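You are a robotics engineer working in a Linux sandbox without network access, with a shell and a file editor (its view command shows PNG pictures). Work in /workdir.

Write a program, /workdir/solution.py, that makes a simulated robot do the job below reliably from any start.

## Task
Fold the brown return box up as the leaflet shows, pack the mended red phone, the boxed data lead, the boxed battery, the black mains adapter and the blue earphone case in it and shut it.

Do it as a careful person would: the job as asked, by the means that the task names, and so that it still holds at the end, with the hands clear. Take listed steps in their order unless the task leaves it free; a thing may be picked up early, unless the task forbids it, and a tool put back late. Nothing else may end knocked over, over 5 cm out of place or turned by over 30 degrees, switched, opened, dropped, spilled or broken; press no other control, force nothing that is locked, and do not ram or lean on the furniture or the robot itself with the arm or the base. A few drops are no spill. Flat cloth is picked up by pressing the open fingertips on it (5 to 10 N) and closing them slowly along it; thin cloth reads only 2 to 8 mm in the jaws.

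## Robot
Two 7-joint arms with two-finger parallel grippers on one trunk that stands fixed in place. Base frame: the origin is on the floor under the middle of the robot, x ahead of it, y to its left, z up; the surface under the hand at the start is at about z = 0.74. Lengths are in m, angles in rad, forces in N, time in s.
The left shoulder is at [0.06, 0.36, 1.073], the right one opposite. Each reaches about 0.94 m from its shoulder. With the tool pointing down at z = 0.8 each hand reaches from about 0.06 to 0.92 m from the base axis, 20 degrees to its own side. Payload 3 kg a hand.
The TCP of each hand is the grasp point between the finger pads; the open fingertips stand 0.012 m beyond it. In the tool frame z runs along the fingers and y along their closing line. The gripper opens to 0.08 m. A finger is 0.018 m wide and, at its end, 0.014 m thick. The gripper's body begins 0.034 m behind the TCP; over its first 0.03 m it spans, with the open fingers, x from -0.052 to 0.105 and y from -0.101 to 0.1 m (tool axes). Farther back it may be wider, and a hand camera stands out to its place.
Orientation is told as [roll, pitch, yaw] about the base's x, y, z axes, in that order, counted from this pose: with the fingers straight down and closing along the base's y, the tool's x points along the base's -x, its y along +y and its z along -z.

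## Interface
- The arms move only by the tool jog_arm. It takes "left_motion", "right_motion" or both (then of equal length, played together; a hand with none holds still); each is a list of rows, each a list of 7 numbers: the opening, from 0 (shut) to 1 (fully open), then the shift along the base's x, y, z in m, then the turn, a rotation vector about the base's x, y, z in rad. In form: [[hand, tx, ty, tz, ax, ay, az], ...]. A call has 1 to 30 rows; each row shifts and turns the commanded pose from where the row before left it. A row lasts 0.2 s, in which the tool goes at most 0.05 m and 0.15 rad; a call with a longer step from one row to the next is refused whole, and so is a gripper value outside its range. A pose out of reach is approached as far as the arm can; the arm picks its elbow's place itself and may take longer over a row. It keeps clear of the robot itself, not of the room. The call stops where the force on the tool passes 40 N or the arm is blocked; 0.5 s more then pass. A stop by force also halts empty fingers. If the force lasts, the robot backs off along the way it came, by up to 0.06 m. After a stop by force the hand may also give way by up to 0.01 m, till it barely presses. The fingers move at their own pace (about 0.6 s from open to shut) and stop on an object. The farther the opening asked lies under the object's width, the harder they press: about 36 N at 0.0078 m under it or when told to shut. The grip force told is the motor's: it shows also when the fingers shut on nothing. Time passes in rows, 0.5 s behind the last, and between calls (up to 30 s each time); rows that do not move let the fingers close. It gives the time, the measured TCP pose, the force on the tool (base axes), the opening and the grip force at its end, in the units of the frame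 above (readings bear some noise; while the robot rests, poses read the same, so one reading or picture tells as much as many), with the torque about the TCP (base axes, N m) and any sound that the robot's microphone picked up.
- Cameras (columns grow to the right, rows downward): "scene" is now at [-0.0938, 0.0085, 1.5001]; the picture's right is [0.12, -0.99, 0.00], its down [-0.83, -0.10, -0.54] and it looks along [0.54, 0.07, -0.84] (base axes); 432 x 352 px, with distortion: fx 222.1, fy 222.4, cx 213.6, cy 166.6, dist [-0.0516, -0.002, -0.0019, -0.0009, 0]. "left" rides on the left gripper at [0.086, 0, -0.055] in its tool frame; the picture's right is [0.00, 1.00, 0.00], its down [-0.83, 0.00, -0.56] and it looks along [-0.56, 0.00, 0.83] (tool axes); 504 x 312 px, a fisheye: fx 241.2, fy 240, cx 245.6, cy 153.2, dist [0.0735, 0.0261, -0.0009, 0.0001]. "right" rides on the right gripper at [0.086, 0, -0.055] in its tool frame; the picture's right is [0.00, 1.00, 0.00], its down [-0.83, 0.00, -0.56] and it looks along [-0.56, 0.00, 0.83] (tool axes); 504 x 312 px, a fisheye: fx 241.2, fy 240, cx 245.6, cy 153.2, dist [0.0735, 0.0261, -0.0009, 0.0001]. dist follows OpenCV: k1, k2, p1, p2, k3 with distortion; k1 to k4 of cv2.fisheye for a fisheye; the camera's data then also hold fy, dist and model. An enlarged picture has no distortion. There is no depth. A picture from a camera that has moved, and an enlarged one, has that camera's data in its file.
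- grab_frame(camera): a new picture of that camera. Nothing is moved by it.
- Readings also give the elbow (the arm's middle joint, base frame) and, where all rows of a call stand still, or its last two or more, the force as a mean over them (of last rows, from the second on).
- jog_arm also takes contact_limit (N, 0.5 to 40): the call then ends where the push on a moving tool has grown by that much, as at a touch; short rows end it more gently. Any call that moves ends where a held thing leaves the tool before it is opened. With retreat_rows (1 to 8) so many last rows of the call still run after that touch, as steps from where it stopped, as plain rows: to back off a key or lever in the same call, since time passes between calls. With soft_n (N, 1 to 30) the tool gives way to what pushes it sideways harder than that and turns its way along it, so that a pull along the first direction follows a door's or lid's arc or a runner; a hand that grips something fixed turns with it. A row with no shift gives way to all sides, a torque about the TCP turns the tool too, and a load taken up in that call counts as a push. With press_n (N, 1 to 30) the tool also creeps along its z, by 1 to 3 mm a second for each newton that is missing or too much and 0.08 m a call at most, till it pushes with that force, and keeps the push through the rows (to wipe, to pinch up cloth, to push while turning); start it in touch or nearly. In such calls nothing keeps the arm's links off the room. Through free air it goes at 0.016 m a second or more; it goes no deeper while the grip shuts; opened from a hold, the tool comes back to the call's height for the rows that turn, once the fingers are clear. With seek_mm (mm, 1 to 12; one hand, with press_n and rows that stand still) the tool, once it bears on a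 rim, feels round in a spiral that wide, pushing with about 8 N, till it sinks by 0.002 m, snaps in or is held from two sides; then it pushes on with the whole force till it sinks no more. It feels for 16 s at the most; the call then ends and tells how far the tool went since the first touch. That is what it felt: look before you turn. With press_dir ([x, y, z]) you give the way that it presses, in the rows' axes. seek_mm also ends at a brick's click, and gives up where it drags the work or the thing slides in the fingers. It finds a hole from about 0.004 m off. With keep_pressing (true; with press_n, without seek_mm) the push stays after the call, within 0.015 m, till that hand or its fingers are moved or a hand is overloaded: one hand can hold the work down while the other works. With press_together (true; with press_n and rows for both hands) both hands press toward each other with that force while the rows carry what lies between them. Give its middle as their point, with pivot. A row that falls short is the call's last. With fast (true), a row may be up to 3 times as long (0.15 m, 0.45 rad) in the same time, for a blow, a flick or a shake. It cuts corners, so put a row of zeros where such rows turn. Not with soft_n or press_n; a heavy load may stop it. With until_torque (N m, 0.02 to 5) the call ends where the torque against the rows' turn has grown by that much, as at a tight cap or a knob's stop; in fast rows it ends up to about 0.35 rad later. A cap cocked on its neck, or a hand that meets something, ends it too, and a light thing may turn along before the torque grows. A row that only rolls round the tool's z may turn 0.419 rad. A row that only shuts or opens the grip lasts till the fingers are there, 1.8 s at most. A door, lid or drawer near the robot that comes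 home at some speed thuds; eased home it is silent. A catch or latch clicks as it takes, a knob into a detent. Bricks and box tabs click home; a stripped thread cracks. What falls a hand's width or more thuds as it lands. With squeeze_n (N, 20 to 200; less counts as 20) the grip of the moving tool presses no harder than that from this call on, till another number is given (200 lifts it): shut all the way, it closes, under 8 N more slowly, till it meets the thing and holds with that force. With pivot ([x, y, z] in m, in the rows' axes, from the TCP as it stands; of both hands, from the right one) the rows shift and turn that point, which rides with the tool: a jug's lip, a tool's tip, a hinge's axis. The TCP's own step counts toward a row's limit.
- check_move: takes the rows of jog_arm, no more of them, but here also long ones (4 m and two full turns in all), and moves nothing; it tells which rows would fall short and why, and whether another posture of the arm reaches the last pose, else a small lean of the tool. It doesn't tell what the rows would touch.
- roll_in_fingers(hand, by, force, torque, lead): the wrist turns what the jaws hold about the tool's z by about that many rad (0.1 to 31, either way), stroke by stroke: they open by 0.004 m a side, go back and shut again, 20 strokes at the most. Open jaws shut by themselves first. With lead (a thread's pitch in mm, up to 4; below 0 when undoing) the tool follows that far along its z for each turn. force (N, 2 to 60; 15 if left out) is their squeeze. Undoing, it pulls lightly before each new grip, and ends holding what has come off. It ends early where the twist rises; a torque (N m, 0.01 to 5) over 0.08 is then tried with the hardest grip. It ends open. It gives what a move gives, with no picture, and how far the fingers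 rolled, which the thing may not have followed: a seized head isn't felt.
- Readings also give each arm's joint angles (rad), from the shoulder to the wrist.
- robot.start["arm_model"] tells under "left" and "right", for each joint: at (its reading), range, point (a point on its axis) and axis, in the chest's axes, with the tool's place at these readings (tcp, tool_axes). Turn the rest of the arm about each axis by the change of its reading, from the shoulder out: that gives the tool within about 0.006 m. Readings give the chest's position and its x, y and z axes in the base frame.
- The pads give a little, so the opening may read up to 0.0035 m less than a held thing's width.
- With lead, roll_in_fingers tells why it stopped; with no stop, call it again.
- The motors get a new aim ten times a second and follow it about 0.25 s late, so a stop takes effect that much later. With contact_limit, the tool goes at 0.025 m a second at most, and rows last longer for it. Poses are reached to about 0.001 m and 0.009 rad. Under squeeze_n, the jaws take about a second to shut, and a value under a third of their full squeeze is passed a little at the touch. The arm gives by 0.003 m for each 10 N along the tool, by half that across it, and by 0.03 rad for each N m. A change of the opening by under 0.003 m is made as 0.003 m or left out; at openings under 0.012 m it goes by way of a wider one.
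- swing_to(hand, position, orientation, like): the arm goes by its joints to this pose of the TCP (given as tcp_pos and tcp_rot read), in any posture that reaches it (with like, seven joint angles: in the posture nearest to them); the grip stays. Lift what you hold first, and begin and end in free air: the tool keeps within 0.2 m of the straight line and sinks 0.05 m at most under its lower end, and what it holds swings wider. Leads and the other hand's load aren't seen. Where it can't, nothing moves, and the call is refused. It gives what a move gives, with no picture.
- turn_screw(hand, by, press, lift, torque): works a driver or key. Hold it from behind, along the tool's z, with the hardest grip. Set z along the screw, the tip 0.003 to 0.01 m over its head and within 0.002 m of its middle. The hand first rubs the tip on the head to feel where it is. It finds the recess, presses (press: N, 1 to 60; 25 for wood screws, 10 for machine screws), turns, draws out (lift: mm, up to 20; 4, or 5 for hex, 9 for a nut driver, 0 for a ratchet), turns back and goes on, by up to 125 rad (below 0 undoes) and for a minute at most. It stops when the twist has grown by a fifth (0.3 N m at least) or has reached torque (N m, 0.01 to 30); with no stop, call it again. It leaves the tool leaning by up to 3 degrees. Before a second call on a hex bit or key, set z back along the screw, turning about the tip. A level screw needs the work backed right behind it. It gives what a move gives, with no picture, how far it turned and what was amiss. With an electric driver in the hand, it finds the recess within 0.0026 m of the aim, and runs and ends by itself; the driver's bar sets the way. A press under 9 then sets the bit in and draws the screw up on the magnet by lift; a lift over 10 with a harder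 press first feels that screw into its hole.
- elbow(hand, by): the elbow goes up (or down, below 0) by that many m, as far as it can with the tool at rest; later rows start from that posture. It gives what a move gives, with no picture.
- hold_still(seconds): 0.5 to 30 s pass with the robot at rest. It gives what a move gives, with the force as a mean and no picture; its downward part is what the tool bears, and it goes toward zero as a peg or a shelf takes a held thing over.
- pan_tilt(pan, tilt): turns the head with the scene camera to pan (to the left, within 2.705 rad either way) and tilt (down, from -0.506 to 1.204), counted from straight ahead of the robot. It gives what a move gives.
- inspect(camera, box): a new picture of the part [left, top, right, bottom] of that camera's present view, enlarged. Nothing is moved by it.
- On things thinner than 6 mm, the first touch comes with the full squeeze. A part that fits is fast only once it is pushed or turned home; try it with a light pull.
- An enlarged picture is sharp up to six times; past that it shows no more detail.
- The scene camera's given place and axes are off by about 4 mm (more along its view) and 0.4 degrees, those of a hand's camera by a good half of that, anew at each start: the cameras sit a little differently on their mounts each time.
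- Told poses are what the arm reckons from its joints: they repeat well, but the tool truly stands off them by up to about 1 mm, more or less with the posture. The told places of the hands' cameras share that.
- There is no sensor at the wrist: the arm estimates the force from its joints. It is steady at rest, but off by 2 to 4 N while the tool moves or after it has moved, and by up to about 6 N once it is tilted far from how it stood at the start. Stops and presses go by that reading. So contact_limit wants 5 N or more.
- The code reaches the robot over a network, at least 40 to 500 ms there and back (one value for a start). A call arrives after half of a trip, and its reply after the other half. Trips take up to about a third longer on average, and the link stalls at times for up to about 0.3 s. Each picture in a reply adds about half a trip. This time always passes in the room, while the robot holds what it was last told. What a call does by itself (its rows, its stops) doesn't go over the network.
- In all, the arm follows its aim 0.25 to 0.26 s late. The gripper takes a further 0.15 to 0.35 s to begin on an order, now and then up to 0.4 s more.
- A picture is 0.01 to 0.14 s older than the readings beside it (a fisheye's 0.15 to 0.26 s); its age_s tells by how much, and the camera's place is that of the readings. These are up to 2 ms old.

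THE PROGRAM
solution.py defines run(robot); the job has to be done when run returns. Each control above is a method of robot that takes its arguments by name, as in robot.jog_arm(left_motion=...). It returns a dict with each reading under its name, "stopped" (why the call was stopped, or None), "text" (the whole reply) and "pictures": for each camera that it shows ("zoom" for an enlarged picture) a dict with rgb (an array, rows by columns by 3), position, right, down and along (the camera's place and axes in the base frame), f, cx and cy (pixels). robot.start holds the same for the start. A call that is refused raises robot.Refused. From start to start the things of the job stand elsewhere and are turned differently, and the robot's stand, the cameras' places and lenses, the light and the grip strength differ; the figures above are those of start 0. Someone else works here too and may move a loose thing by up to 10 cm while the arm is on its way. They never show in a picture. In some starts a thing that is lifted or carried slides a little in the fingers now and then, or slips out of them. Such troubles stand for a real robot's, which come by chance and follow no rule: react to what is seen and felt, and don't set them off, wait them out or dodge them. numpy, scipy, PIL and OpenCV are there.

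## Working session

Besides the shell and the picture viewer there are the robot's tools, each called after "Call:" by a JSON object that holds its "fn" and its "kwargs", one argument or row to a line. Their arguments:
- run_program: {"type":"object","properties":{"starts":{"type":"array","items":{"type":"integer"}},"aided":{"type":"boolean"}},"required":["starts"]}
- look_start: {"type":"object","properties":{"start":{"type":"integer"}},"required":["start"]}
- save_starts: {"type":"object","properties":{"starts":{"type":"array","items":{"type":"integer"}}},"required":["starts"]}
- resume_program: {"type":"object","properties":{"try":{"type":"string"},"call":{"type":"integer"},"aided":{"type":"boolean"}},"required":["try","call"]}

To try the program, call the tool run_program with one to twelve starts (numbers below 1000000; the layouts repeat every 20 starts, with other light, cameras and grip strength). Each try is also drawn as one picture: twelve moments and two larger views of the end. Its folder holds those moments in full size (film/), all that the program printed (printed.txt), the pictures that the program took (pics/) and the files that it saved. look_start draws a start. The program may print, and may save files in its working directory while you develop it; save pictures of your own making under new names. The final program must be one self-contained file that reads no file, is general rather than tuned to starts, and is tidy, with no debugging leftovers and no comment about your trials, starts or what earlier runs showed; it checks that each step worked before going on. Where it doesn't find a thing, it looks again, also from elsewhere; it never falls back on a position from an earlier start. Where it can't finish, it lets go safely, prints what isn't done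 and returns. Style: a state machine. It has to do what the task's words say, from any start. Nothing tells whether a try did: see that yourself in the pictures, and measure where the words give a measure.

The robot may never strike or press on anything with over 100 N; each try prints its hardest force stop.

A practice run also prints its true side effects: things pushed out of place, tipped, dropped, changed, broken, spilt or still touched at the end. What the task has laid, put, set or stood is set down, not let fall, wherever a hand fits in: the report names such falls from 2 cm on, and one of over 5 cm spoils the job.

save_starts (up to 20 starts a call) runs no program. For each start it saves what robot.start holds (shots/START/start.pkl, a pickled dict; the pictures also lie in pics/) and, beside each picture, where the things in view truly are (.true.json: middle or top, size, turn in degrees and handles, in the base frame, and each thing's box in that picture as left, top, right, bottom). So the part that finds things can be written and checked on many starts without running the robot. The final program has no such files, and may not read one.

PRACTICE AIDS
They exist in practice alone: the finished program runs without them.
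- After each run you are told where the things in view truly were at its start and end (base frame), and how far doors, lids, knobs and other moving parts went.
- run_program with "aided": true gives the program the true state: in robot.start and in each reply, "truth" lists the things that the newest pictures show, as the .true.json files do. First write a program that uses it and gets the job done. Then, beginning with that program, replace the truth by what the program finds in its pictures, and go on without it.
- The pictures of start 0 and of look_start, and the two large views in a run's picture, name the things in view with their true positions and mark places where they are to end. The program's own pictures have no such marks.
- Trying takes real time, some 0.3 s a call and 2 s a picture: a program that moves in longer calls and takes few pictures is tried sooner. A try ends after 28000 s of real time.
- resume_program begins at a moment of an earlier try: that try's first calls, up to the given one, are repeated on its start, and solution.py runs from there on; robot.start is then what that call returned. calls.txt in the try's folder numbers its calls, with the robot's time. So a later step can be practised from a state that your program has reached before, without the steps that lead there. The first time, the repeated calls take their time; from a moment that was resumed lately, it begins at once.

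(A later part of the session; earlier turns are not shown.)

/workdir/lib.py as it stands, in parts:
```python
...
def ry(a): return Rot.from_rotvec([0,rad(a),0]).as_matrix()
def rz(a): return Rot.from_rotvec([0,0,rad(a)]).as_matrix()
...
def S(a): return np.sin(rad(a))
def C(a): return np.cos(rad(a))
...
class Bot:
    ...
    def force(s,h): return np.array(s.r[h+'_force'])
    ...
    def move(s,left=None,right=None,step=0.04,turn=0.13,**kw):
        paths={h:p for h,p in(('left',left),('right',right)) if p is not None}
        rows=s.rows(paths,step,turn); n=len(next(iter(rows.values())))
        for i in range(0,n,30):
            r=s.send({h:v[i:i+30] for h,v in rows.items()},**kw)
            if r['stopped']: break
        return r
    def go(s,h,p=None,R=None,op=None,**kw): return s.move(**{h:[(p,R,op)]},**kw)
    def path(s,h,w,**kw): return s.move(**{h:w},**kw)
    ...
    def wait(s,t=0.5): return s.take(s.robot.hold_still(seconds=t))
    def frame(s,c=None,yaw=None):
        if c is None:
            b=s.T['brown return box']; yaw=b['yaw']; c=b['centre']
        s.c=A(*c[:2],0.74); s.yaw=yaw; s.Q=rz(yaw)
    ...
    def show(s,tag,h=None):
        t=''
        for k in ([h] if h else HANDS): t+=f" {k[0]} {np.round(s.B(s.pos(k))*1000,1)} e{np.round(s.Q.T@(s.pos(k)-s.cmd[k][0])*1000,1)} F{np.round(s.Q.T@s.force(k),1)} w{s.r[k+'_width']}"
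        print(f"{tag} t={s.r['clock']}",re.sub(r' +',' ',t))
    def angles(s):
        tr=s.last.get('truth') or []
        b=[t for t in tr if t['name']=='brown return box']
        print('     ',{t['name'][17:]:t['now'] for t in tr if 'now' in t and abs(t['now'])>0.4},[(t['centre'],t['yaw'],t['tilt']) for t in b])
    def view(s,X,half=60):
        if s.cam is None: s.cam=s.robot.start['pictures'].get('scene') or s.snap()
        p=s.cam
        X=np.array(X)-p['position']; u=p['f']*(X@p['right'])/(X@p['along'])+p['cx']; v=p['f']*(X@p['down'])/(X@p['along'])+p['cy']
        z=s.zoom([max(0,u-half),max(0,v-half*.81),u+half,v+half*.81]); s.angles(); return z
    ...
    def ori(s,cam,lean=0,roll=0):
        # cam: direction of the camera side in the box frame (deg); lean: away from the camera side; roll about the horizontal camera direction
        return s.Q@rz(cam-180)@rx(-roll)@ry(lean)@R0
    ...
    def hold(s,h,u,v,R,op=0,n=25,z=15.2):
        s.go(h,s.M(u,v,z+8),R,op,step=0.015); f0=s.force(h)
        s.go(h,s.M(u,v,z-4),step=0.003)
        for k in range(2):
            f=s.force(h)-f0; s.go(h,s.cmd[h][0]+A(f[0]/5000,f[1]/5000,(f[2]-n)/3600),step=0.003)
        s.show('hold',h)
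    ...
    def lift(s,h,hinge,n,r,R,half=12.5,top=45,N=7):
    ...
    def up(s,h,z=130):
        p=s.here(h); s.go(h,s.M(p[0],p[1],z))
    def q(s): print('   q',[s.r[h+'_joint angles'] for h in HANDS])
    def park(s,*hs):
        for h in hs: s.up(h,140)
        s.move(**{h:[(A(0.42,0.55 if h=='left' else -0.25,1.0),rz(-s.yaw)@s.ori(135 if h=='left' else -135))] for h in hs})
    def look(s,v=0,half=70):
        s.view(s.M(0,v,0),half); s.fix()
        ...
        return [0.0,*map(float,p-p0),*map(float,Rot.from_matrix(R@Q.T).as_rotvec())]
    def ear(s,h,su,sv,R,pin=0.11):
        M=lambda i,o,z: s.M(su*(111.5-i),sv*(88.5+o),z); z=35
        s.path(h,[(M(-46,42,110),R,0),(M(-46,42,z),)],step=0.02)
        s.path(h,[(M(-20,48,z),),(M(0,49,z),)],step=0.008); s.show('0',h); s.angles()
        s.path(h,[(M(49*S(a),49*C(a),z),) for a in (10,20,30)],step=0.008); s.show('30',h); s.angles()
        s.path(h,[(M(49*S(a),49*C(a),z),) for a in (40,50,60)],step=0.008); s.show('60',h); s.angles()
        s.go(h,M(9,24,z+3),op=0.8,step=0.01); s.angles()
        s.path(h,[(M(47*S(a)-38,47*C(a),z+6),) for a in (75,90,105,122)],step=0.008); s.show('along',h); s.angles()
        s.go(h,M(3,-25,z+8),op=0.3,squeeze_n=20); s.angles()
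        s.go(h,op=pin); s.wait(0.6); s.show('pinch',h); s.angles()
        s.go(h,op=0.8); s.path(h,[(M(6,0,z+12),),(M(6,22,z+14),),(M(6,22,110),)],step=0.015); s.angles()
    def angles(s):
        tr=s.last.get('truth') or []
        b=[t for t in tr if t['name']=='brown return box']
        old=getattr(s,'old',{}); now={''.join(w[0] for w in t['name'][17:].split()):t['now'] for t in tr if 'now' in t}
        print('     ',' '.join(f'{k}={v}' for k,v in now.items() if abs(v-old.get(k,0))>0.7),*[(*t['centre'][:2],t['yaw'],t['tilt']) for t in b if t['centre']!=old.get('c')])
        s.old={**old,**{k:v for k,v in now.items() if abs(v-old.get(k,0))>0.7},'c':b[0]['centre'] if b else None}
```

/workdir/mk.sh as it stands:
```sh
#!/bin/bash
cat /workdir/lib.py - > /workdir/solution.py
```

Call:
{"fn": "run_program", "kwargs": {
  "starts": [0],
  "aided": true
}}

```text
start 0: the program ran to its end; ended at 147 s after 88 calls; force stops 1, the hardest at 45 N; side effects: none; picture: runs/019_start0/film.png
truly, at the start (base frame, m): brown return box middle [0.434, 0.16, 0.741], turned 3.0 degrees; mended red phone middle [0.329, -0.192, 0.752], turned -90.0 degrees; brown return box inside top [0.434, 0.162, 0.743], turned 3.0 degrees; boxed data lead middle [0.404, -0.174, 0.752], turned -90.0 degrees; boxed battery middle [0.478, -0.212, 0.752], turned -90.0 degrees; black mains adapter middle [0.549, -0.168, 0.754], turned -90.0 degrees; blue earphone case middle [0.599, -0.23, 0.753], turned -90.0 degrees; box leaflet middle [0.789, 0.08, 0.873], turned -89.0 degrees; grey goods tray middle [0.461, -0.192, 0.744], turned -90.0 degrees; white charging lead middle [0.567, -0.31, 0.742]; brown return box right side middle [0.576, 0.167, 0.741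], turned to 0.0 degrees (shut 90.0, open 0.0); black charging lead middle [0.567, -0.434, 0.742]; brown return box right front ear middle [0.581, 0.049, 0.741], turned to -0.0 degrees (shut 90.0, open 0.0); small flat plug middle [0.666, -0.284, 0.744], turned -90.0 degrees; wide plug middle [0.667, -0.336, 0.744], turned -90.0 degrees; brown return box right back ear middle [0.57, 0.284, 0.741], turned to 0.0 degrees (shut 90.0, open 0.0)
truly, at the end (base frame, m): brown return box middle [0.466, 0.269, 0.742], turned 6.0 degrees; mended red phone middle [0.329, -0.192, 0.752], turned -90.0 degrees; brown return box inside top [0.466, 0.271, 0.744], turned 6.0 degrees; boxed data lead middle [0.404, -0.174, 0.752], turned -90.0 degrees; boxed battery middle [0.478, -0.212, 0.752], turned -90.0 degrees; black mains adapter middle [0.549, -0.168, 0.754], turned -90.0 degrees; blue earphone case middle [0.599, -0.23, 0.753], turned -90.0 degrees; grey goods tray middle [0.461, -0.192, 0.744], turned -90.0 degrees; brown return box lid middle [0.442, 0.507, 0.742], turned to -0.0 degrees (shut 90.0, open 0.0); brown return box lid flap middle [0.431, 0.619, 0.741], turned to -0.0 degrees (shut 90.0, open 0.0); brown return box left lid wing middle [0.312, 0.498, 0.742], turned to 0.1 degrees (shut 90.0, open 0.0); white charging lead middle [0.567, -0.31, 0.742]; brown return box right lid wing middle [0.572, 0.524, 0.742], turned to 0.0 degrees (shut 90.0, open 0.0); brown return box left back ear middle [0.331, 0.374, 0.77], turned to -10.7 degrees (shut 90.0, open 0.0); brown return box back wall middle [0.454, 0.391, 0.742], turned to 0.4 degrees (shut 90.0, open 0.0); brown return box right back ear middle [0.577, 0.399, 0.77], turned to -8.1 degrees (shut 90.0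, open 0.0)
truly, parts that move: brown return box right side turns from 90 (shut) to 0 (open) degrees: 0 at the start, 0 to 145.9 on the way, 75.7 at the end; brown return box right front ear turns from 90 (shut) to 0 (open) degrees: -0 at the start, -24.1 to 172 on the way, 94.7 at the end; brown return box right back ear turns from 90 (shut) to 0 (open) degrees: 0 at the start, -24.1 to 0.1 on the way, -8.1 at the end; brown return box back wall turns from 90 (shut) to 0 (open) degrees: -0 at the start, -0 to 4.9 on the way, 0.4 at the end; brown return box left side turns from 90 (shut) to 0 (open) degrees: 0 at the start, 0 to 147.4 on the way, 76.8 at the end; brown return box left front ear turns from 90 (shut) to 0 (open) degrees: -0 at the start, -27.9 to 16.4 on the way, 2.1 at the end; brown return box left back ear turns from 90 (shut) to 0 (open) degrees: 0 at the start, -27.9 to 0 on the way, -10.7 at the end; brown return box lid turns from 90 (shut) to 0 (open) degrees: 0 at the start, 0 to 0 on the way, -0 at the end
t=59.8  r [-48.7 -75.8 15.1] e[1.9 1. 9.5] F[-4.6 -7.2 22.6] w0.0
edge 3 f=7.5 t=66.8  l [184.5 19.9 13.9] e[ 3.5 -0.1 0.9] F[7.9 1.6 0.2] w0.0
  push [np.float64(7.5), np.float64(6.9), np.float64(8.6), np.float64(6.6), np.float64(6.2)] -0.5867865210564958
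      rs=46.8 ls=76.7 (0.415, 0.19, 0.0, 0)
      rs=18.7
d -1.0191854024722318
fold156 t=79.2  l [82.5 74.3 41.1] e[ 2.8 -0.7 6.4] F[ 3. -1. 16.2] w0.0
      rbe=-24.1 rs=145.9 rfe=-24.1
      rbe=-9.4 rs=77.2 rfe=-9.4
       (0.415, 0.19, 0.0, 0)
frame [0.415 0.19  0.74 ] -0.0
hold t=96.6  l [ -9.2 119.5 16.6] e[ 3. -1.7 7. ] F[-3.5 0.3 24.6] w0.0
       (0.415, 0.19, 0.0, 0)
0 t=102.2  r [ 112.9 -139.1 34.9] e[ 1.4 -1.6 -0.1] F[ 1.1 -1. -0.4] w0.0
      rfe=16.7 fw=-1.8 rs=101.4 (0.415, 0.19, 0.0, 1)
30 t=104.0  r [ 93.8 -134.1 37.3] e[ 6.8 -3.2 2.3] F[ 9.6 -4.2 1.4] w0.0
      bw=2.8 rfe=30.3 fw=-10.9 wt=4.6 iw=3.4 rs=110.4 (0.414, 0.19, 0.0, 3)
  SHORT right [ 0.0117 -0.0128  0.0063]
60 t=105.9  r [ 80.8 -125.8 41.3] e[0. 0. 0.] F[ 14.2 -29.5 18.1] w0.0
      bw=4.9 rfe=44.1 fw=-19.0 wt=9.0 iw=5.1 (0.411, 0.192, -1.0, 5)
  TEXT ['stopped in row 2 (right hand): the force on the tool passed its limit at 45 N (the readings are from after the stop); the commanded pose is now the me']
      bw=1.0 rfe=47.5 fw=-3.8 wt=1.6 rs=92.5 iw=1.4 (0.398, 0.201, -4.0, 1)
along t=109.7  r [110.2 -63.3 41.4] e[0.6 0.3 0.4] F[-1. -1.1 -1.5] w0.064
      rfe=143.9 rs=75.0 (0.399, 0.204, -3.0, 1)
      rfe=155.5 rs=67.4 fw=-2.5 (0.4, 0.204, -3.0, 1)
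  TEXT ['stopped in row 1 (right hand): the held thing left the tool; the commanded pose is now the measured one']
pinch t=114.1  r [108.6 -62.7 44.1] e[ 0.1 -0.1 0.4] F[-1.2 0.2 -0.7] w0.0085
      rfe=172.0 rs=81.8 rbe=-8.1 fw=-1.4 (0.41, 0.201, -1.0, 0)
      rfe=95.1 rs=75.8
0 t=124.6  r [-111.6 -137. 35.5] e[-0.1 0.5 0.5] F[-1.9 -0.8 -0.7] w0.0
      bw=0.2 lfe=11.7 ls=90.5 (0.424, 0.206, 1.0, 0)
30 t=126.4  r [ -86.6 -130.1 35.5] e[0.4 0.8 0.5] F[-1.7 -1.4 -0.4] w0.0
      lfe=16.4 ls=91.8 (0.437, 0.216, 4.0, 0)
60 t=128.3  r [ -69.5 -112.9 35.4] e[-0.4 0.1 0.4] F[-1.5 -1.8 0.8] w0.0
      lfe=14.3 ls=91.0 fw=-0.0 (0.451, 0.236, 6.0, 0)
      lfe=6.8 ls=84.3 fw=-1.9 (0.46, 0.241, 8.0, 0)
along t=132.0  r [-109.6 -63. 42.1] e[0. 0.6 1.1] F[-1.5 -0.7 0.7] w0.0643
      lfe=4.5 ls=82.0 fw=-0.4 (0.466, 0.269, 6.0, 0)
      lfe=2.1 ls=76.8 fw=-1.2
pinch t=138.5  r [-108.7 -62.7 43.6] e[-0.2 0.8 0.6] F[-1. -0.8 -0.8] w0.007
      
      
      
frame [0.466 0.269 0.74 ] 5.64
```

```bash
cd /workdir && grep -n inspect runs/019_start0/calls.txt; python3 - <<'E'
s=open('lib.py').read()
a=s.index("    def ear(s"); b=s.rindex("    def angles(s")
s=s[:a]+'''    def ear(s,h,su,sv,R,pin=0.16,roll=20):
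        M=lambda i,o,z: s.M(su*(111.5-i),sv*(88.5+o),z)
        Rr=lambda a: s.Q@ry(su*a)@s.Q.T@R
        s.path(h,[(M(-46,44,110),Rr(roll),0),(M(-46,44,32),)],step=0.02)
        s.path(h,[(M(-20,52,30),),(M(-5,52,30),)],step=0.008); s.show('0',h); s.angles()
        for aa in ((5,12),(20,30),(40,50),(60,)):
            s.path(h,[(M(52*S(a)-4*C(a),52*C(a),30+a*0.25),Rr(roll*min(1,(70-a)/40))) for a in aa],step=0.008); s.show(str(aa[-1]),h); s.angles()
            if np.linalg.norm(s.force(h))>10: raise SystemExit
        s.go(h,M(9,24,45),R,op=0.8,step=0.01); s.angles()
        s.path(h,[(M(47*S(a)-38,47*C(a),45),) for a in (75,90,105,122)],step=0.008); s.show('along',h); s.angles()
        s.go(h,M(3,-25,44),op=pin,squeeze_n=20); s.wait(0.6); s.show('pinch',h); s.angles()
        s.go(h,op=0.8); s.path(h,[(M(6,0,48),),(M(6,22,50),),(M(6,22,110),)],step=0.015); s.angles()
'''+s[b:]
open('lib.py','w').write(s)
E
./mk.sh <<'E'
def run(robot):
    b=Bot(robot); b.look(100,90); M=b.M
    RL=b.ori(180,15); RR=b.ori(-90)
    b.move(left=[(M(-5,80,150),RL,0),(M(-5,80,90),)],right=[(M(0,-150,150),RR,0)])
    b.hold('left',-5,80,RL,0,z=16.5)
    b.view(M(0,0,0),70)
    b.ear('right',1,-1,RR)
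    b.ear('right',-1,-1,RR,0.2)
    b.park('left','right'); b.look(0,50)
E
```

```text
6:6 9.1 s inspect
31:31 48.5 s inspect
56:56 88.9 s inspect
62:62 96.8 s inspect
88:88 147.2 s inspect
```

Call:
{"fn": "resume_program", "kwargs": {
  "try": "runs/019_start0",
  "call": 55,
  "aided": true
}}

```text
start 0: the program ran to its end; ended at 146 s after 36 calls; force stops 0; side effects: none; picture: runs/020_start0/film.png
truly, at the start (base frame, m): brown return box middle [0.434, 0.16, 0.741], turned 3.0 degrees; mended red phone middle [0.329, -0.192, 0.752], turned -90.0 degrees; brown return box inside top [0.434, 0.162, 0.743], turned 3.0 degrees; boxed data lead middle [0.404, -0.174, 0.752], turned -90.0 degrees; boxed battery middle [0.478, -0.212, 0.752], turned -90.0 degrees; black mains adapter middle [0.549, -0.168, 0.754], turned -90.0 degrees; blue earphone case middle [0.599, -0.23, 0.753], turned -90.0 degrees; box leaflet middle [0.789, 0.08, 0.873], turned -89.0 degrees; grey goods tray middle [0.461, -0.192, 0.744], turned -90.0 degrees; white charging lead middle [0.567, -0.31, 0.742]; brown return box right side middle [0.576, 0.167, 0.741], turned to 0.0 degrees (shut 90.0, open 0.0); black charging lead middle [0.567, -0.434, 0.742]; brown return box right front ear middle [0.581, 0.049, 0.741], turned to -0.0 degrees (shut 90.0, open 0.0); small flat plug middle [0.666, -0.284, 0.744], turned -90.0 degrees; wide plug middle [0.667, -0.336, 0.744], turned -90.0 degrees; brown return box right back ear middle [0.57, 0.284, 0.741], turned to 0.0 degrees (shut 90.0, open 0.0)
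truly, at the end (base frame, m): brown return box middle [0.415, 0.19, 0.742], turned 0.0 degrees; mended red phone middle [0.329, -0.192, 0.752], turned -90.0 degrees; brown return box inside top [0.415, 0.192, 0.743], turned 0.0 degrees; boxed data lead middle [0.404, -0.174, 0.752], turned -90.0 degrees; boxed battery middle [0.478, -0.212, 0.752], turned -90.0 degrees; black mains adapter middle [0.549, -0.168, 0.754], turned -90.0 degrees; blue earphone case middle [0.599, -0.23, 0.753], turned -90.0 degrees; brown return box lid flap middle [0.416, 0.542, 0.741], turned to -0.0 degrees (shut 90.0, open 0.0); grey goods tray middle [0.461, -0.192, 0.744], turned -90.0 degrees; brown return box lid middle [0.416, 0.429, 0.741], turned to -0.0 degrees (shut 90.0, open 0.0); white charging lead middle [0.567, -0.31, 0.742]; brown return box right lid wing middle [0.547, 0.433, 0.742], turned to 0.0 degrees (shut 90.0, open 0.0); brown return box left lid wing middle [0.285, 0.433, 0.742], turned to 0.0 degrees (shut 90.0, open 0.0); black charging lead middle [0.567, -0.434, 0.742]; brown return box back wall middle [0.415, 0.312, 0.741], turned to -0.0 degrees (shut 90.0, open 0.0); brown return box right back ear middle [0.539, 0.307, 0.77], turned to -9.4 degrees (shut 90.0, open 0.0)
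truly, parts that move: brown return box right side turns from 90 (shut) to 0 (open) degrees: 0 at the start, 0 to 145.9 on the way, 74.9 at the end; brown return box right front ear turns from 90 (shut) to 0 (open) degrees: -0 at the start, -24.1 to 164.9 on the way, 85.2 at the end; brown return box right back ear turns from 90 (shut) to 0 (open) degrees: 0 at the start, -24.1 to 0.1 on the way, -9.4 at the end; brown return box back wall turns from 90 (shut) to 0 (open) degrees: -0 at the start, -0 to -0 on the way, -0 at the end; brown return box left side turns from 90 (shut) to 0 (open) degrees: 0 at the start, 0 to 147.4 on the way, 74.2 at the end; brown return box left front ear turns from 90 (shut) to 0 (open) degrees: -0 at the start, -27.9 to 160.7 on the way, 83 at the end; brown return box left back ear turns from 90 (shut) to 0 (open) degrees: 0 at the start, -27.9 to 0 on the way, -10.3 at the end; brown return box lid turns from 90 (shut) to 0 (open) degrees: 0 at the start, 0 to 0 on the way, -0 at the end
      rbe=-9.4 (0.415, 0.19, 0.0, 0)
frame [0.415 0.19  0.74 ] -0.0
hold t=97.2  l [-4.2 80. 16.6] e[ 2.3 -0.6 8.1] F[-5.1 0.1 25.2] w0.0
      lbe=-10.3 ls=76.7 rs=77.2 (0.415, 0.19, 0.0, 0)
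0 t=102.5  r [ 116.6 -141. 30. ] e[ 0.1 -0.5 -0. ] F[ 0.9 -0.7 -2.3] w0.0
      rfe=17.2 rs=88.1
12 t=103.6  r [ 104.9 -140. 32.6] e[ 0.3 -0.6 -0.4] F[-0.1 -0.6 -1.2] w0.0
      rfe=30.7
30 t=104.9  r [ 89.5 -134.4 37.3] e[ 0.5 -0.9 -0.2] F[ 0.5 -1.5 -1. ] w0.0
      rfe=49.0 rs=85.7
50 t=107.1  r [ 75.1 -122.4 41.9] e[ 0.9 -0.5 -0.6] F[-2.4 -1.1 -0.7] w0.0
      rfe=66.6 rs=86.7
60 t=108.2  r [ 68.9 -115.3 44.6] e[ 0.4 -0.8 -0.4] F[-0.6 -1.5 -1.4] w0.0
      rfe=74.2 rs=86.0
      rfe=75.6 rs=75.2
along t=112.2  r [110.1 -63.7 44.4] e[ 0.5 -0.1 -0.6] F[-1. -1.5 -0.5] w0.0638
      rfe=130.4 rs=70.8
pinch t=115.0  r [109.1 -64.1 43.6] e[ 0.6 -0.6 -0.4] F[-0.3 0.7 -1.6] w0.0127
      rfe=164.9 rs=87.0
      rfe=85.2 rs=74.9
0 t=125.1  r [-116.1 -141.5 29.3] e[ 0.4 -1. -0.7] F[-1.9 2.3 -1.6] w0.0
      lfe=18.7 ls=88.0
12 t=126.2  r [-104.5 -140.6 32.3] e[ 0.1 -1.2 -0.7] F[-2.9 0.3 -2.3] w0.0
      lfe=32.1 ls=86.6
30 t=127.5  r [ -88.5 -134.5 36.6] e[ 0.5 -1. -0.9] F[-1.4 0.5 -0.2] w0.0
      lfe=50.0 ls=85.8
50 t=128.9  r [ -74.5 -122.4 41.8] e[-0.3 -0.5 -0.7] F[-1.2 -0.7 -1.4] w0.0
      lfe=67.0
60 t=130.0  r [ -68.1 -115. 44.5] e[ 0.4 -0.5 -0.5] F[-0.9 -1.1 -0.4] w0.0
      lfe=74.6 ls=84.6
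      lfe=75.7 ls=74.4
along t=133.7  r [-109.5 -64.2 44.6] e[ 0.1 -0.6 -0.4] F[ 0.1 -0.5 -1. ] w0.064
      lfe=129.7 ls=71.7
pinch t=136.4  r [-108. -64.5 43.7] e[ 0.5 -1. -0.3] F[-1.2 -0.2 -1.1] w0.0155
      lfe=160.7 ls=87.0
      lfe=83.0 ls=74.2
       (0.415, 0.19, 0.0, 0)
frame [0.415 0.19  0.74 ] -0.18
```

```bash
cd /workdir && python3 - <<'E'
s=open('lib.py').read()
s=s.replace("s.show(str(aa[-1]),h); s.angles()","")
s=s.replace("s.show('0',h); s.angles()","").replace("s.show('along',h); s.angles()","").replace("op=0.8,step=0.01); s.angles()","op=0.8,step=0.01)")
open('lib.py','w').write(s)
E
./mk.sh <<'E'
def run(robot):
    b=Bot(robot); b.look(100,90); M=b.M
    RL=b.ori(90); RR=b.ori(0,15)
    b.move(right=[(M(10,-120,150),RR,0),(M(10,-120,90),)],left=[(M(0,170,150),RL,0)])
    b.hold('right',10,-120,RR,0,z=16.5)
    b.view(M(0,0,0),70)
    b.ear('left',1,1,RL,0.11)
    b.ear('left',-1,1,RL,0.11)
    b.park('left','right'); b.look(0,70)
    RL=b.ori(0); RR=b.ori(0)
    b.move(right=[(M(62,-230,150),RR,0),(M(62,-243,70),)],left=[(M(-15,60,150),RL,0),(M(-15,60,90),)])
    b.hold('left',-15,60,RL,0)
    b.view(M(0,-50,0),70); b.q()
    d=b.lift('right',(62,-91.5),(0,-1),131.5,RR,top=35); print(d)
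    b.view(M(0,-50,0),50)
E
```

```text
(no output)
```

Call:
{"fn": "resume_program", "kwargs": {
  "try": "runs/020_start0",
  "call": 35,
  "aided": true
}}

```text
start 0: the program ran to its end; ended at 142 s after 53 calls; force stops 1, the hardest at 40 N; side effects: return box is still touched; picture: runs/021_start0/film.png
truly, at the start (base frame, m): brown return box middle [0.434, 0.16, 0.741], turned 3.0 degrees; mended red phone middle [0.329, -0.192, 0.752], turned -90.0 degrees; brown return box inside top [0.434, 0.162, 0.743], turned 3.0 degrees; boxed data lead middle [0.404, -0.174, 0.752], turned -90.0 degrees; boxed battery middle [0.478, -0.212, 0.752], turned -90.0 degrees; black mains adapter middle [0.549, -0.168, 0.754], turned -90.0 degrees; blue earphone case middle [0.599, -0.23, 0.753], turned -90.0 degrees; box leaflet middle [0.789, 0.08, 0.873], turned -89.0 degrees; grey goods tray middle [0.461, -0.192, 0.744], turned -90.0 degrees; white charging lead middle [0.567, -0.31, 0.742]; brown return box right side middle [0.576, 0.167, 0.741], turned to 0.0 degrees (shut 90.0, open 0.0); black charging lead middle [0.567, -0.434, 0.742]; brown return box right front ear middle [0.581, 0.049, 0.741], turned to -0.0 degrees (shut 90.0, open 0.0); small flat plug middle [0.666, -0.284, 0.744], turned -90.0 degrees; wide plug middle [0.667, -0.336, 0.744], turned -90.0 degrees; brown return box right back ear middle [0.57, 0.284, 0.741], turned to 0.0 degrees (shut 90.0, open 0.0)
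truly, at the end (base frame, m): brown return box middle [0.411, 0.19, 0.741], turned 1.0 degrees; mended red phone middle [0.329, -0.192, 0.752], turned -90.0 degrees; brown return box inside top [0.411, 0.191, 0.743], turned 1.0 degrees; boxed data lead middle [0.404, -0.174, 0.752], turned -90.0 degrees; boxed battery middle [0.478, -0.212, 0.752], turned -90.0 degrees; black mains adapter middle [0.549, -0.168, 0.754], turned -90.0 degrees; blue earphone case middle [0.599, -0.23, 0.753], turned -90.0 degrees; brown return box back wall middle [0.41, 0.312, 0.742], turned to 0.0 degrees (shut 90.0, open 0.0); brown return box inner wall middle [0.414, 0.0, 0.742], turned to -0.0 degrees (shut 90.0, open 0.0); brown return box left side middle [0.284, 0.188, 0.768], turned to 59.1 degrees (shut 90.0, open 0.0); brown return box left back ear middle [0.28, 0.305, 0.766], turned to -7.0 degrees (shut 90.0, open 0.0); brown return box wall top middle [0.413, 0.033, 0.742], turned to 0.3 degrees (shut 90.0, open 0.0); grey goods tray middle [0.461, -0.192, 0.744], turned -90.0 degrees; brown return box front wall middle [0.413, 0.067, 0.742], turned to 0.0 degrees (shut 90.0, open 0.0); brown return box right side middle [0.553, 0.191, 0.742], turned to 0.4 degrees (shut 90.0, open 0.0); brown return box right back ear middle [0.552, 0.309, 0.742], turned to 0.0 degrees (shut 90.0, open 0.0)
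truly, parts that move: brown return box right side turns from 90 (shut) to 0 (open) degrees: 0 at the start, 0 to 0.4 on the way, 0.4 at the end; brown return box right front ear turns from 90 (shut) to 0 (open) degrees: -0 at the start, -0 to 1.4 on the way, 1.3 at the end; brown return box right back ear turns from 90 (shut) to 0 (open) degrees: 0 at the start, 0 to 0.1 on the way, 0 at the end; brown return box back wall turns from 90 (shut) to 0 (open) degrees: -0 at the start, -2.1 to -0 on the way, 0 at the end; brown return box left side turns from 90 (shut) to 0 (open) degrees: 0 at the start, 0 to 147.4 on the way, 59.1 at the end; brown return box left front ear turns from 90 (shut) to 0 (open) degrees: -0 at the start, -27.9 to -0 on the way, -6.8 at the end; brown return box left back ear turns from 90 (shut) to 0 (open) degrees: 0 at the start, -27.9 to 0 on the way, -7 at the end; brown return box lid turns from 90 (shut) to 0 (open) degrees: 0 at the start, 0 to 0 on the way, 0 at the end
      lfe=-10.4 ls=76.7 (0.415, 0.189, 0.0, 0)
frame [0.415 0.189 0.74 ] -0.63
hold t=67.0  r [ 9.3 -120.8 16.6] e[0.3 1.9 4.3] F[-3.4 -2.1 24.4] w0.0
       (0.415, 0.189, 0.0, 0)
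pinch t=83.5  l [108.7 62.6 45. ] e[ 0.2 -0.9 1. ] F[-0. 0.4 1.4] w0.008
      
      
  TEXT ['left hand out of reach, approached as far as the arm can: row 12 (row 12: joint 1, 4 at its end (1 is at the shoulder); short by 0.01 m and 0.017 rad)']
  SHORT left [ 0.0465 -0.0052  0.0773]
  TEXT ["left hand out of reach, approached as far as the arm can: row 3 (row 3: the arm would meet the robot's body; short by 0.005 m and 0.0 rad)"]
  SHORT left [ 0.0012 -0.0098  0.0621]
  TEXT ["left hand out of reach, approached as far as the arm can: row 1 (row 1: the arm would meet the robot's body; short by 0.008 m and 0.0 rad)"]
  SHORT left [-0.0107 -0.0085  0.0591]
  TEXT ["left hand out of reach, approached as far as the arm can: row 1 (row 1: the arm would meet the robot's body; short by 0.007 m and 0.0 rad)"]
  SHORT left [-0.0263 -0.0025  0.0546]
  TEXT ["left hand out of reach, approached as far as the arm can: row 1 (row 1: the arm would meet the robot's body; short by 0.007 m and 0.0 rad)"]
  SHORT left [-0.04    0.0096  0.0489]
pinch t=105.1  l [-108.6 63.4 43.1] e[-0.1 -0.1 -0.9] F[0.2 0.4 1.4] w0.013
      lbe=-6.9 ls=58.6 rfe=1.4 lfe=-6.9 (0.412, 0.189, 1.0, 0)
       (0.411, 0.189, 1.0, 0)
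  TEXT ["left hand out of reach, approached as far as the arm can: row 1 (row 1: the arm would meet the robot's body; short by 0.02 m and 0.0 rad)"]
  SHORT left [ 0.0019  0.0002 -0.0213]
       (0.411, 0.188, 1.0, 0)
frame [0.411 0.188 0.74 ] 0.7
hold t=128.0  l [-14. 59.7 15.2] e[ 1.6 -0.8 5.7] F[-3. 1.6 26. ] w0.0
       (0.411, 0.188, 1.0, 0)
   q [[0.876, 0.386, -0.318, 2.705, 1.056, 0.131, -3.599], [0.955, 0.435, -0.286, 2.318, 0.288, 0.428, -2.723]]
edge 0 f=6.7 t=132.8  r [ 61.2 -241.1 12.1] e[-0.8 -5.6 -0.9] F[-10.5 -20. 23.9] w0.0
  TEXT ['stopped in row 2 (right hand): the force on the tool passed its limit at 40 N (the readings are from after the stop); the commanded pose is now the me']
  push [np.float64(-12.7), np.float64(-11.7), np.float64(-13.3), np.float64(-11.9), np.float64(-13.9)] -6.261327759558839
       (0.411, 0.19, 1.0, 0)
      
5.569584063276324
```

```bash
cd /workdir && python3 - <<'E'
s=open('lib.py').read()
a=s.index("    def ear(s"); b=s.rindex("    def angles(s")
s=s[:a]+'''    def ear(s,h,su,sv,R,pin=0.11,roll=4):
        M=lambda i,o,z: s.M(su*(111.5-i),sv*(88.5+o),z)
        Rr=s.Q@ry(su*roll)@s.Q.T@R; g=32; O=-g-6; I=g+6
        s.path(h,[(M(-42-O,50,110),Rr,0.8),(M(-42-O,50,38),)],step=0.02)
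        s.path(h,[(M(-22-O,51,37),),(M(-5-O,51,37),)],step=0.008); s.angles()
        for aa in ((5,12),(20,30),(40,50,60,75,90,105)):
            s.path(h,[(M(51*S(a)-O,51*C(a),min(47,37+a*0.2)),) for a in aa],step=0.008); s.angles()
            if np.linalg.norm(s.force(h))>10: raise SystemExit
        s.path(h,[(M(49-O,20,48),),(M(42-O,55,48),),(M(34-I,55,46),R)],step=0.02); s.angles()
        s.path(h,[(M(49*S(a)-I,49*C(a),45),) for a in (55,75,90,105,122)],step=0.01); s.angles()
        s.go(h,M(2,-25,44),op=pin,squeeze_n=20); s.wait(0.6); s.show('pinch',h); s.angles()
        s.go(h,op=0.8); s.path(h,[(M(6,0,48),),(M(6,22,50),),(M(6,22,110),)],step=0.015); s.angles()
'''+s[b:]
open('lib.py','w').write(s)
E
./mk.sh <<'E'
def run(robot):
    b=Bot(robot); b.look(100,90); M=b.M
    RL=b.ori(90); RR=b.ori(0,15)
    b.move(right=[(M(10,-120,150),RR,0),(M(10,-120,90),)],left=[(M(0,170,150),RL,0)])
    b.hold('right',10,-120,RR,0,z=16.5)
    b.view(M(0,0,0),70)
    b.ear('left',1,1,RL)
    b.ear('left',-1,1,RL)
    b.up('right',150)
    RL=b.ori(180,15); RR=b.ori(-90)
    b.move(left=[(M(-10,130,150),RL,0),(M(-10,120,90),)],right=[(M(0,-150,150),RR,0)])
    b.hold('left',-10,120,RL,0,z=16.5)
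    b.view(M(0,0,0),70)
    b.ear('right',1,-1,RR)
    b.ear('right',-1,-1,RR)
    b.park('left','right'); b.look(0,50)
E
```

```text
(no output)
```

Call:
{"fn": "resume_program", "kwargs": {
  "try": "runs/019_start0",
  "call": 55,
  "aided": true
}}

```text
start 0: the program ran to its end; ended at 202 s after 63 calls; force stops 1, the hardest at 50 N; side effects: none; picture: runs/022_start0/film.png
truly, at the start (base frame, m): brown return box middle [0.434, 0.16, 0.741], turned 3.0 degrees; mended red phone middle [0.329, -0.192, 0.752], turned -90.0 degrees; brown return box inside top [0.434, 0.162, 0.743], turned 3.0 degrees; boxed data lead middle [0.404, -0.174, 0.752], turned -90.0 degrees; boxed battery middle [0.478, -0.212, 0.752], turned -90.0 degrees; black mains adapter middle [0.549, -0.168, 0.754], turned -90.0 degrees; blue earphone case middle [0.599, -0.23, 0.753], turned -90.0 degrees; box leaflet middle [0.789, 0.08, 0.873], turned -89.0 degrees; grey goods tray middle [0.461, -0.192, 0.744], turned -90.0 degrees; white charging lead middle [0.567, -0.31, 0.742]; brown return box right side middle [0.576, 0.167, 0.741], turned to 0.0 degrees (shut 90.0, open 0.0); black charging lead middle [0.567, -0.434, 0.742]; brown return box right front ear middle [0.581, 0.049, 0.741], turned to -0.0 degrees (shut 90.0, open 0.0); small flat plug middle [0.666, -0.284, 0.744], turned -90.0 degrees; wide plug middle [0.667, -0.336, 0.744], turned -90.0 degrees; brown return box right back ear middle [0.57, 0.284, 0.741], turned to 0.0 degrees (shut 90.0, open 0.0)
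truly, at the end (base frame, m): brown return box middle [0.393, 0.191, 0.742], turned 4.0 degrees; mended red phone middle [0.329, -0.192, 0.752], turned -90.0 degrees; brown return box inside top [0.393, 0.192, 0.743], turned 4.0 degrees; boxed data lead middle [0.404, -0.174, 0.752], turned -90.0 degrees; boxed battery middle [0.478, -0.212, 0.752], turned -90.0 degrees; black mains adapter middle [0.549, -0.168, 0.754], turned -90.0 degrees; blue earphone case middle [0.599, -0.23, 0.753], turned -90.0 degrees; brown return box lid flap middle [0.368, 0.541, 0.741], turned to -0.0 degrees (shut 90.0, open 0.0); grey goods tray middle [0.461, -0.192, 0.744], turned -90.0 degrees; brown return box lid middle [0.376, 0.429, 0.741], turned to 0.0 degrees (shut 90.0, open 0.0); brown return box right lid wing middle [0.506, 0.442, 0.742], turned to 0.1 degrees (shut 90.0, open 0.0); white charging lead middle [0.567, -0.31, 0.742]; brown return box left lid wing middle [0.245, 0.424, 0.742], turned to 0.0 degrees (shut 90.0, open 0.0); black charging lead middle [0.567, -0.434, 0.742]; brown return box right back ear middle [0.479, 0.287, 0.779], turned to 87.0 degrees (shut 90.0, open 0.0); brown return box back wall middle [0.384, 0.313, 0.741], turned to 0.0 degrees (shut 90.0, open 0.0)
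truly, parts that move: brown return box right side turns from 90 (shut) to 0 (open) degrees: 0 at the start, 0 to 86.9 on the way, 73 at the end; brown return box right front ear turns from 90 (shut) to 0 (open) degrees: -0 at the start, -9.4 to 172 on the way, 94.1 at the end; brown return box right back ear turns from 90 (shut) to 0 (open) degrees: 0 at the start, -9.4 to 172 on the way, 87 at the end; brown return box lid flap turns from 90 (shut) to 0 (open) degrees: -0 at the start, -0 to -0 on the way, -0 at the end; brown return box lid turns from 90 (shut) to 0 (open) degrees: 0 at the start, -0.1 to 0.1 on the way, 0 at the end; brown return box right lid wing turns from 90 (shut) to 0 (open) degrees: 0 at the start, 0 to 0.1 on the way, 0.1 at the end; brown return box left lid wing turns from 90 (shut) to 0 (open) degrees: 0 at the start, 0 to 0 on the way, 0 at the end; brown return box back wall turns from 90 (shut) to 0 (open) degrees: -0 at the start, -1.2 to 0.9 on the way, 0 at the end
 7.6] F[-2. 0.9 26.3] w0.0
       (0.393, 0.191, 4.0, 0)
      rfe=0.7
      rfe=13.8 rs=79.8 (0.393, 0.191, 4.0, 0)
      bw=0.9 rfe=26.8 rs=85.4 (0.393, 0.191, 4.0, 1)
  TEXT ['right hand out of reach, approached as far as the arm can: row 9 (row 9: the arm would meet the other arm; short by 0.007 m and 0.0 rad)']
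  SHORT right [ 0.0029 -0.0271  0.0102]
      rfe=76.4 rs=82.6
      bw=-0.0 rfe=37.3 rs=77.7 (0.393, 0.191, 4.0, 0)
      rfe=135.7 rs=68.6 (0.393, 0.191, 4.0, 0)
pinch t=179.2  r [107.5 -63.4 44.6] e[-2. 0.1 0.6] F[-6.6 -3.4 1.9] w0.0132
      rfe=172.0 rs=69.8 (0.393, 0.191, 4.0, 0)
      rfe=94.1 rs=73.0
  TEXT ['right hand out of reach, approached as far as the arm can: row 6 (row 6: the arm would meet the other arm; short by 0.012 m and 0.0 rad)']
  SHORT right [0.1225 0.0155 0.0719]
  TEXT ['right hand out of reach, approached as far as the arm can: row 1 (row 1: the arm would meet the other arm; short by 0.008 m and 0.0 rad)']
  SHORT right [0.0855 0.0166 0.0729]
      
  TEXT ['right hand out of reach, approached as far as the arm can: row 1 (row 1: the arm would meet the other arm; short by 0.008 m and 0.0 rad)']
  SHORT right [0.0699 0.0155 0.0705]
      
  TEXT ['right hand out of reach, approached as far as the arm can: row 1 (row 1: the arm would meet the other arm; short by 0.008 m and 0.0 rad)']
  SHORT right [0.055  0.0098 0.0669]
      
  TEXT ['right hand out of reach, approached as far as the arm can: row 1 (row 1: the arm would meet the other arm; short by 0.007 m and 0.0 rad)']
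  SHORT right [ 0.0312 -0.0476  0.0629]
      
  TEXT ['right hand out of reach, approached as far as the arm can: row 1 (row 1: the arm would meet the other arm; short by 0.018 m and 0.0 rad)']
  SHORT right [0.1225 0.0206 0.0639]
      
  TEXT ['right hand out of reach, approached as far as the arm can: row 1 (row 1: the arm would meet the other arm; short by 0.009 m and 0.0 rad)']
  SHORT right [ 0.1149 -0.0604  0.0649]
      
  TEXT ['right hand out of reach, approached as far as the arm can: row 1 (row 1: the arm would meet the other arm; short by 0.037 m and 0.0 rad)']
  SHORT right [ 0.1163 -0.0593  0.0664]
pinch t=194.0  r [ 6.7 -123.1 110.6] e[-0.1 -0.3 0.2] F[-1.3 -1. -1. ] w0.014
      
  TEXT ['right hand out of reach, approached as far as the arm can: row 1 (row 1: the arm would meet the other arm; short by 0.015 m and 0.0 rad)']
  SHORT right [ 0.1123 -0.0122  0.0002]
      
       (0.393, 0.191, 4.0, 0)
frame [0.393 0.191 0.74 ] 4.06
```

```bash
cd /workdir && head -34 runs/022_start0/printed.txt | cut -c1-200
```

```text
      rbe=-9.4 (0.415, 0.19, 0.0, 0)
frame [0.415 0.19  0.74 ] -0.0
hold t=99.2  r [ 10.8 -120.2 16.5] e[1.3 1.7 9.6] F[-2. -3.2 22. ] w0.0
      rfe=-9.4 lfe=-10.4 rs=77.2 ls=76.7
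      rbe=11.4
      rbe=25.2
      rbe=44.2 bw=-1.2 (0.415, 0.19, 0.0, 1)
      rbe=124.0 bw=-0.1 rs=82.1 lbe=-10.3 (0.415, 0.19, 0.0, 0)
      rbe=61.6 rs=76.1
      rbe=130.9 rs=73.7
pinch t=117.8  l [110.4 62.8 45.5] e[ 0.9 -0.7 1.5] F[-3.5 -0.6 3.8] w0.0085
      rbe=172.0 rs=86.9 (0.415, 0.19, 0.0, 0)
      rbe=87.2 rs=75.2 (0.415, 0.19, 0.0, 0)
  TEXT ['left hand out of reach, approached as far as the arm can: row 11 (row 11: joint 4 at its end (1 is at the shoulder); short by 0.008 m and 0.0 rad)']
  SHORT left [ 0.0272 -0.0041  0.073 ]
  TEXT ['stopped in row 10 (left hand): the force on the tool passed its limit at 50 N (the readings are from after the stop); the commanded pose is now the me']
      wt=1.3 lbe=-5.6 lfe=-5.3 ls=52.5 (0.416, 0.189, 0.0, 0)
      lbe=-7.0 lfe=-7.0
      
      ls=59.4
      bw=-0.9 ls=44.1 (0.404, 0.192, 1.0, 0)
      lbe=-4.8 ls=49.6 bw=-0.0 lfe=-4.8 (0.399, 0.19, 4.0, 0)
pinch t=145.4  l [-110.4 63.8 43.7] e[-0.9 0.3 -0.3] F[ 0.6 -0.6 0.9] w0.008
      lbe=-7.0 ls=59.4 lfe=-7.0 (0.399, 0.19, 4.0, 0)
  TEXT ['left hand out of reach, approached as far as the arm can: row 8 (row 8: joint 4 at its end (1 is at the shoulder); short by 0.016 m and 0.0 rad)']
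  SHORT left [ 0.0009 -0.0005 -0.0154]
       (0.393, 0.191, 4.0, 0)
hold t=160.1  l [ -9.4 119.7 16.6] e[ 1.5 -0.2 7.6] F[-2. 0.9 26.3] w0.0
       (0.393, 0.191, 4.0, 0)
      rfe=0.7
      rfe=13.8 rs=79.8 (0.393, 0.191, 4.0, 0)
      bw=0.9 rfe=26.8 rs=85.4 (0.393, 0.191, 4.0, 1)
  TEXT ['right hand out of reach, approached as far as the arm can: row 9 (row 9: the arm would meet the other arm; short by 0.007 m and 0.0 rad)']
  SHORT right [ 0.0029 -0.0271  0.0102]
```

View /workdir/runs/022_start0/film.png

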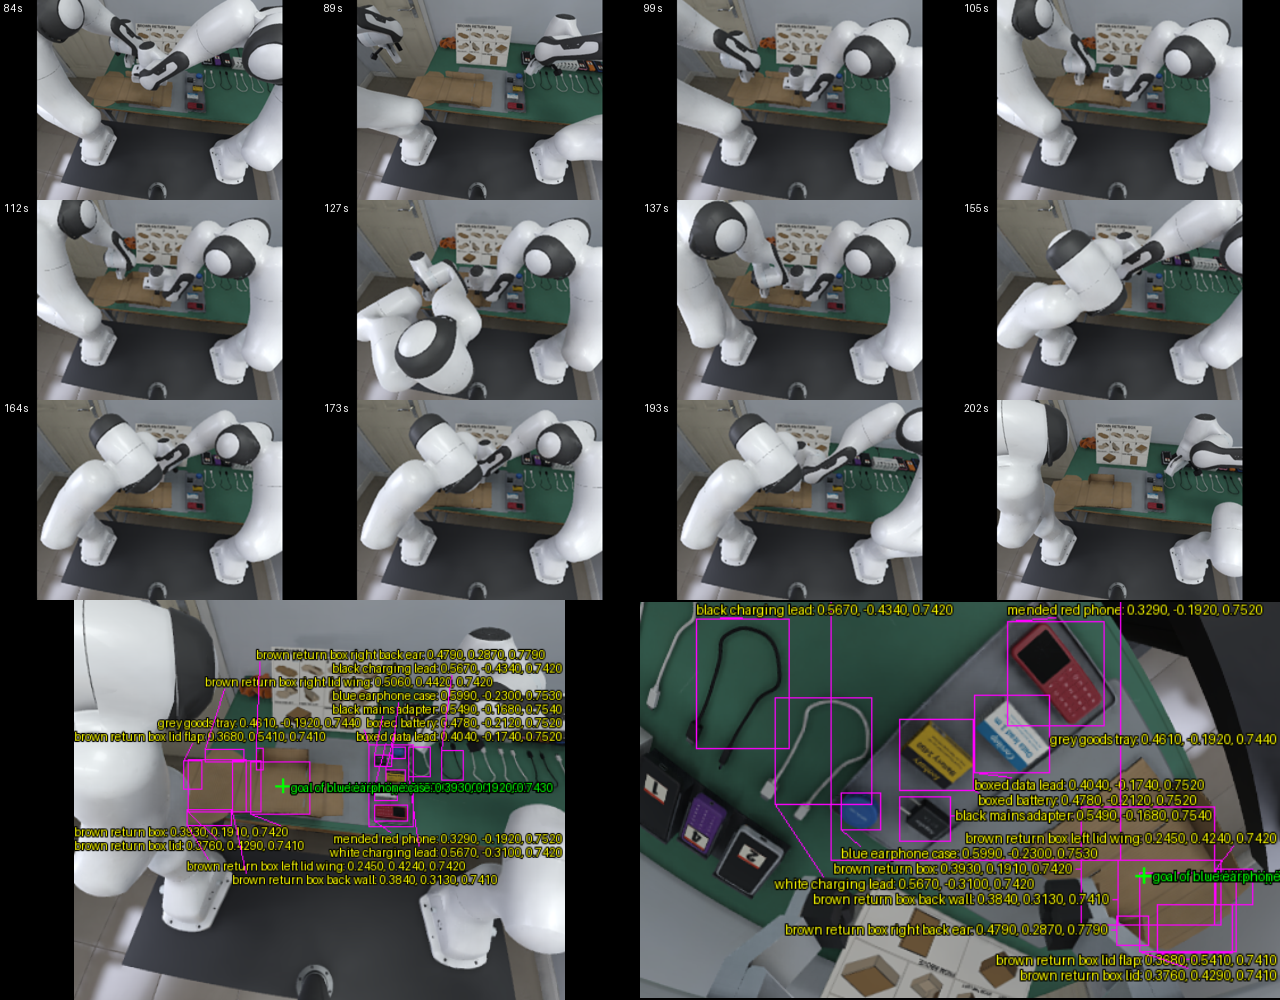

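```bash
cd /workdir && python3 - <<'E'
s=open('lib.py').read()
s=s.replace("            if r['stopped']: break\n        return r","            if r['stopped']: break\n        if r['stopped'] and 'as much as was asked' not in r['stopped'] and 'held thing' not in r['stopped']: s.q(); raise SystemExit\n        return r")
s+='''    def shift(s,x,y,yaw=0,h='right',su=-1):
        R=s.ori(-90 if h=='right' else 90); M=s.M
        s.path(h,[(M(su*116,0,110),R,0.6),(M(su*113,0,50),)],step=0.025); s.go(h,op=0,squeeze_n=20); s.wait(0.8)
        c=M(su*1.5,0,0); y0=s.yaw; s.frame((x,y),yaw)
        s.go(h,s.M(su*111.5,0,50),rz(yaw-y0)@R,step=0.012,turn=0.03); s.show('slid',h)
        s.go(h,op=0.6); s.park(h); s.look(0,80)
'''
open('lib.py','w').write(s)
E
./mk.sh <<'E'
def run(robot):
    b=Bot(robot); b.look(100,90); M=b.M
    def backear(su):
        RL=b.ori(90); RR=b.ori(0,15)
        b.move(right=[(M(10,-120,150),RR,0),(M(10,-120,90),)],left=[(M(0,170,150),RL,0)])
        b.hold('right',10,-120,RR,0,z=16.5)
        b.view(M(0,0,0),70)
        b.ear('left',su,1,RL); b.up('right',150)
    def frontear(su):
        RL=b.ori(180,15); RR=b.ori(-90)
        b.move(left=[(M(-10,130,150),RL,0),(M(-10,120,90),)],right=[(M(0,-150,150),RR,0)])
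        b.hold('left',-10,120,RL,0,z=16.5)
        b.view(M(0,0,0),70)
        b.ear('right',su,-1,RR); b.up('left',150)
    backear(1); frontear(1); b.park('left'); b.shift(0.51,0.17)
    backear(-1); frontear(-1)
    b.park('left','right'); b.look(0,50)
E
```

```text
(no output)
```

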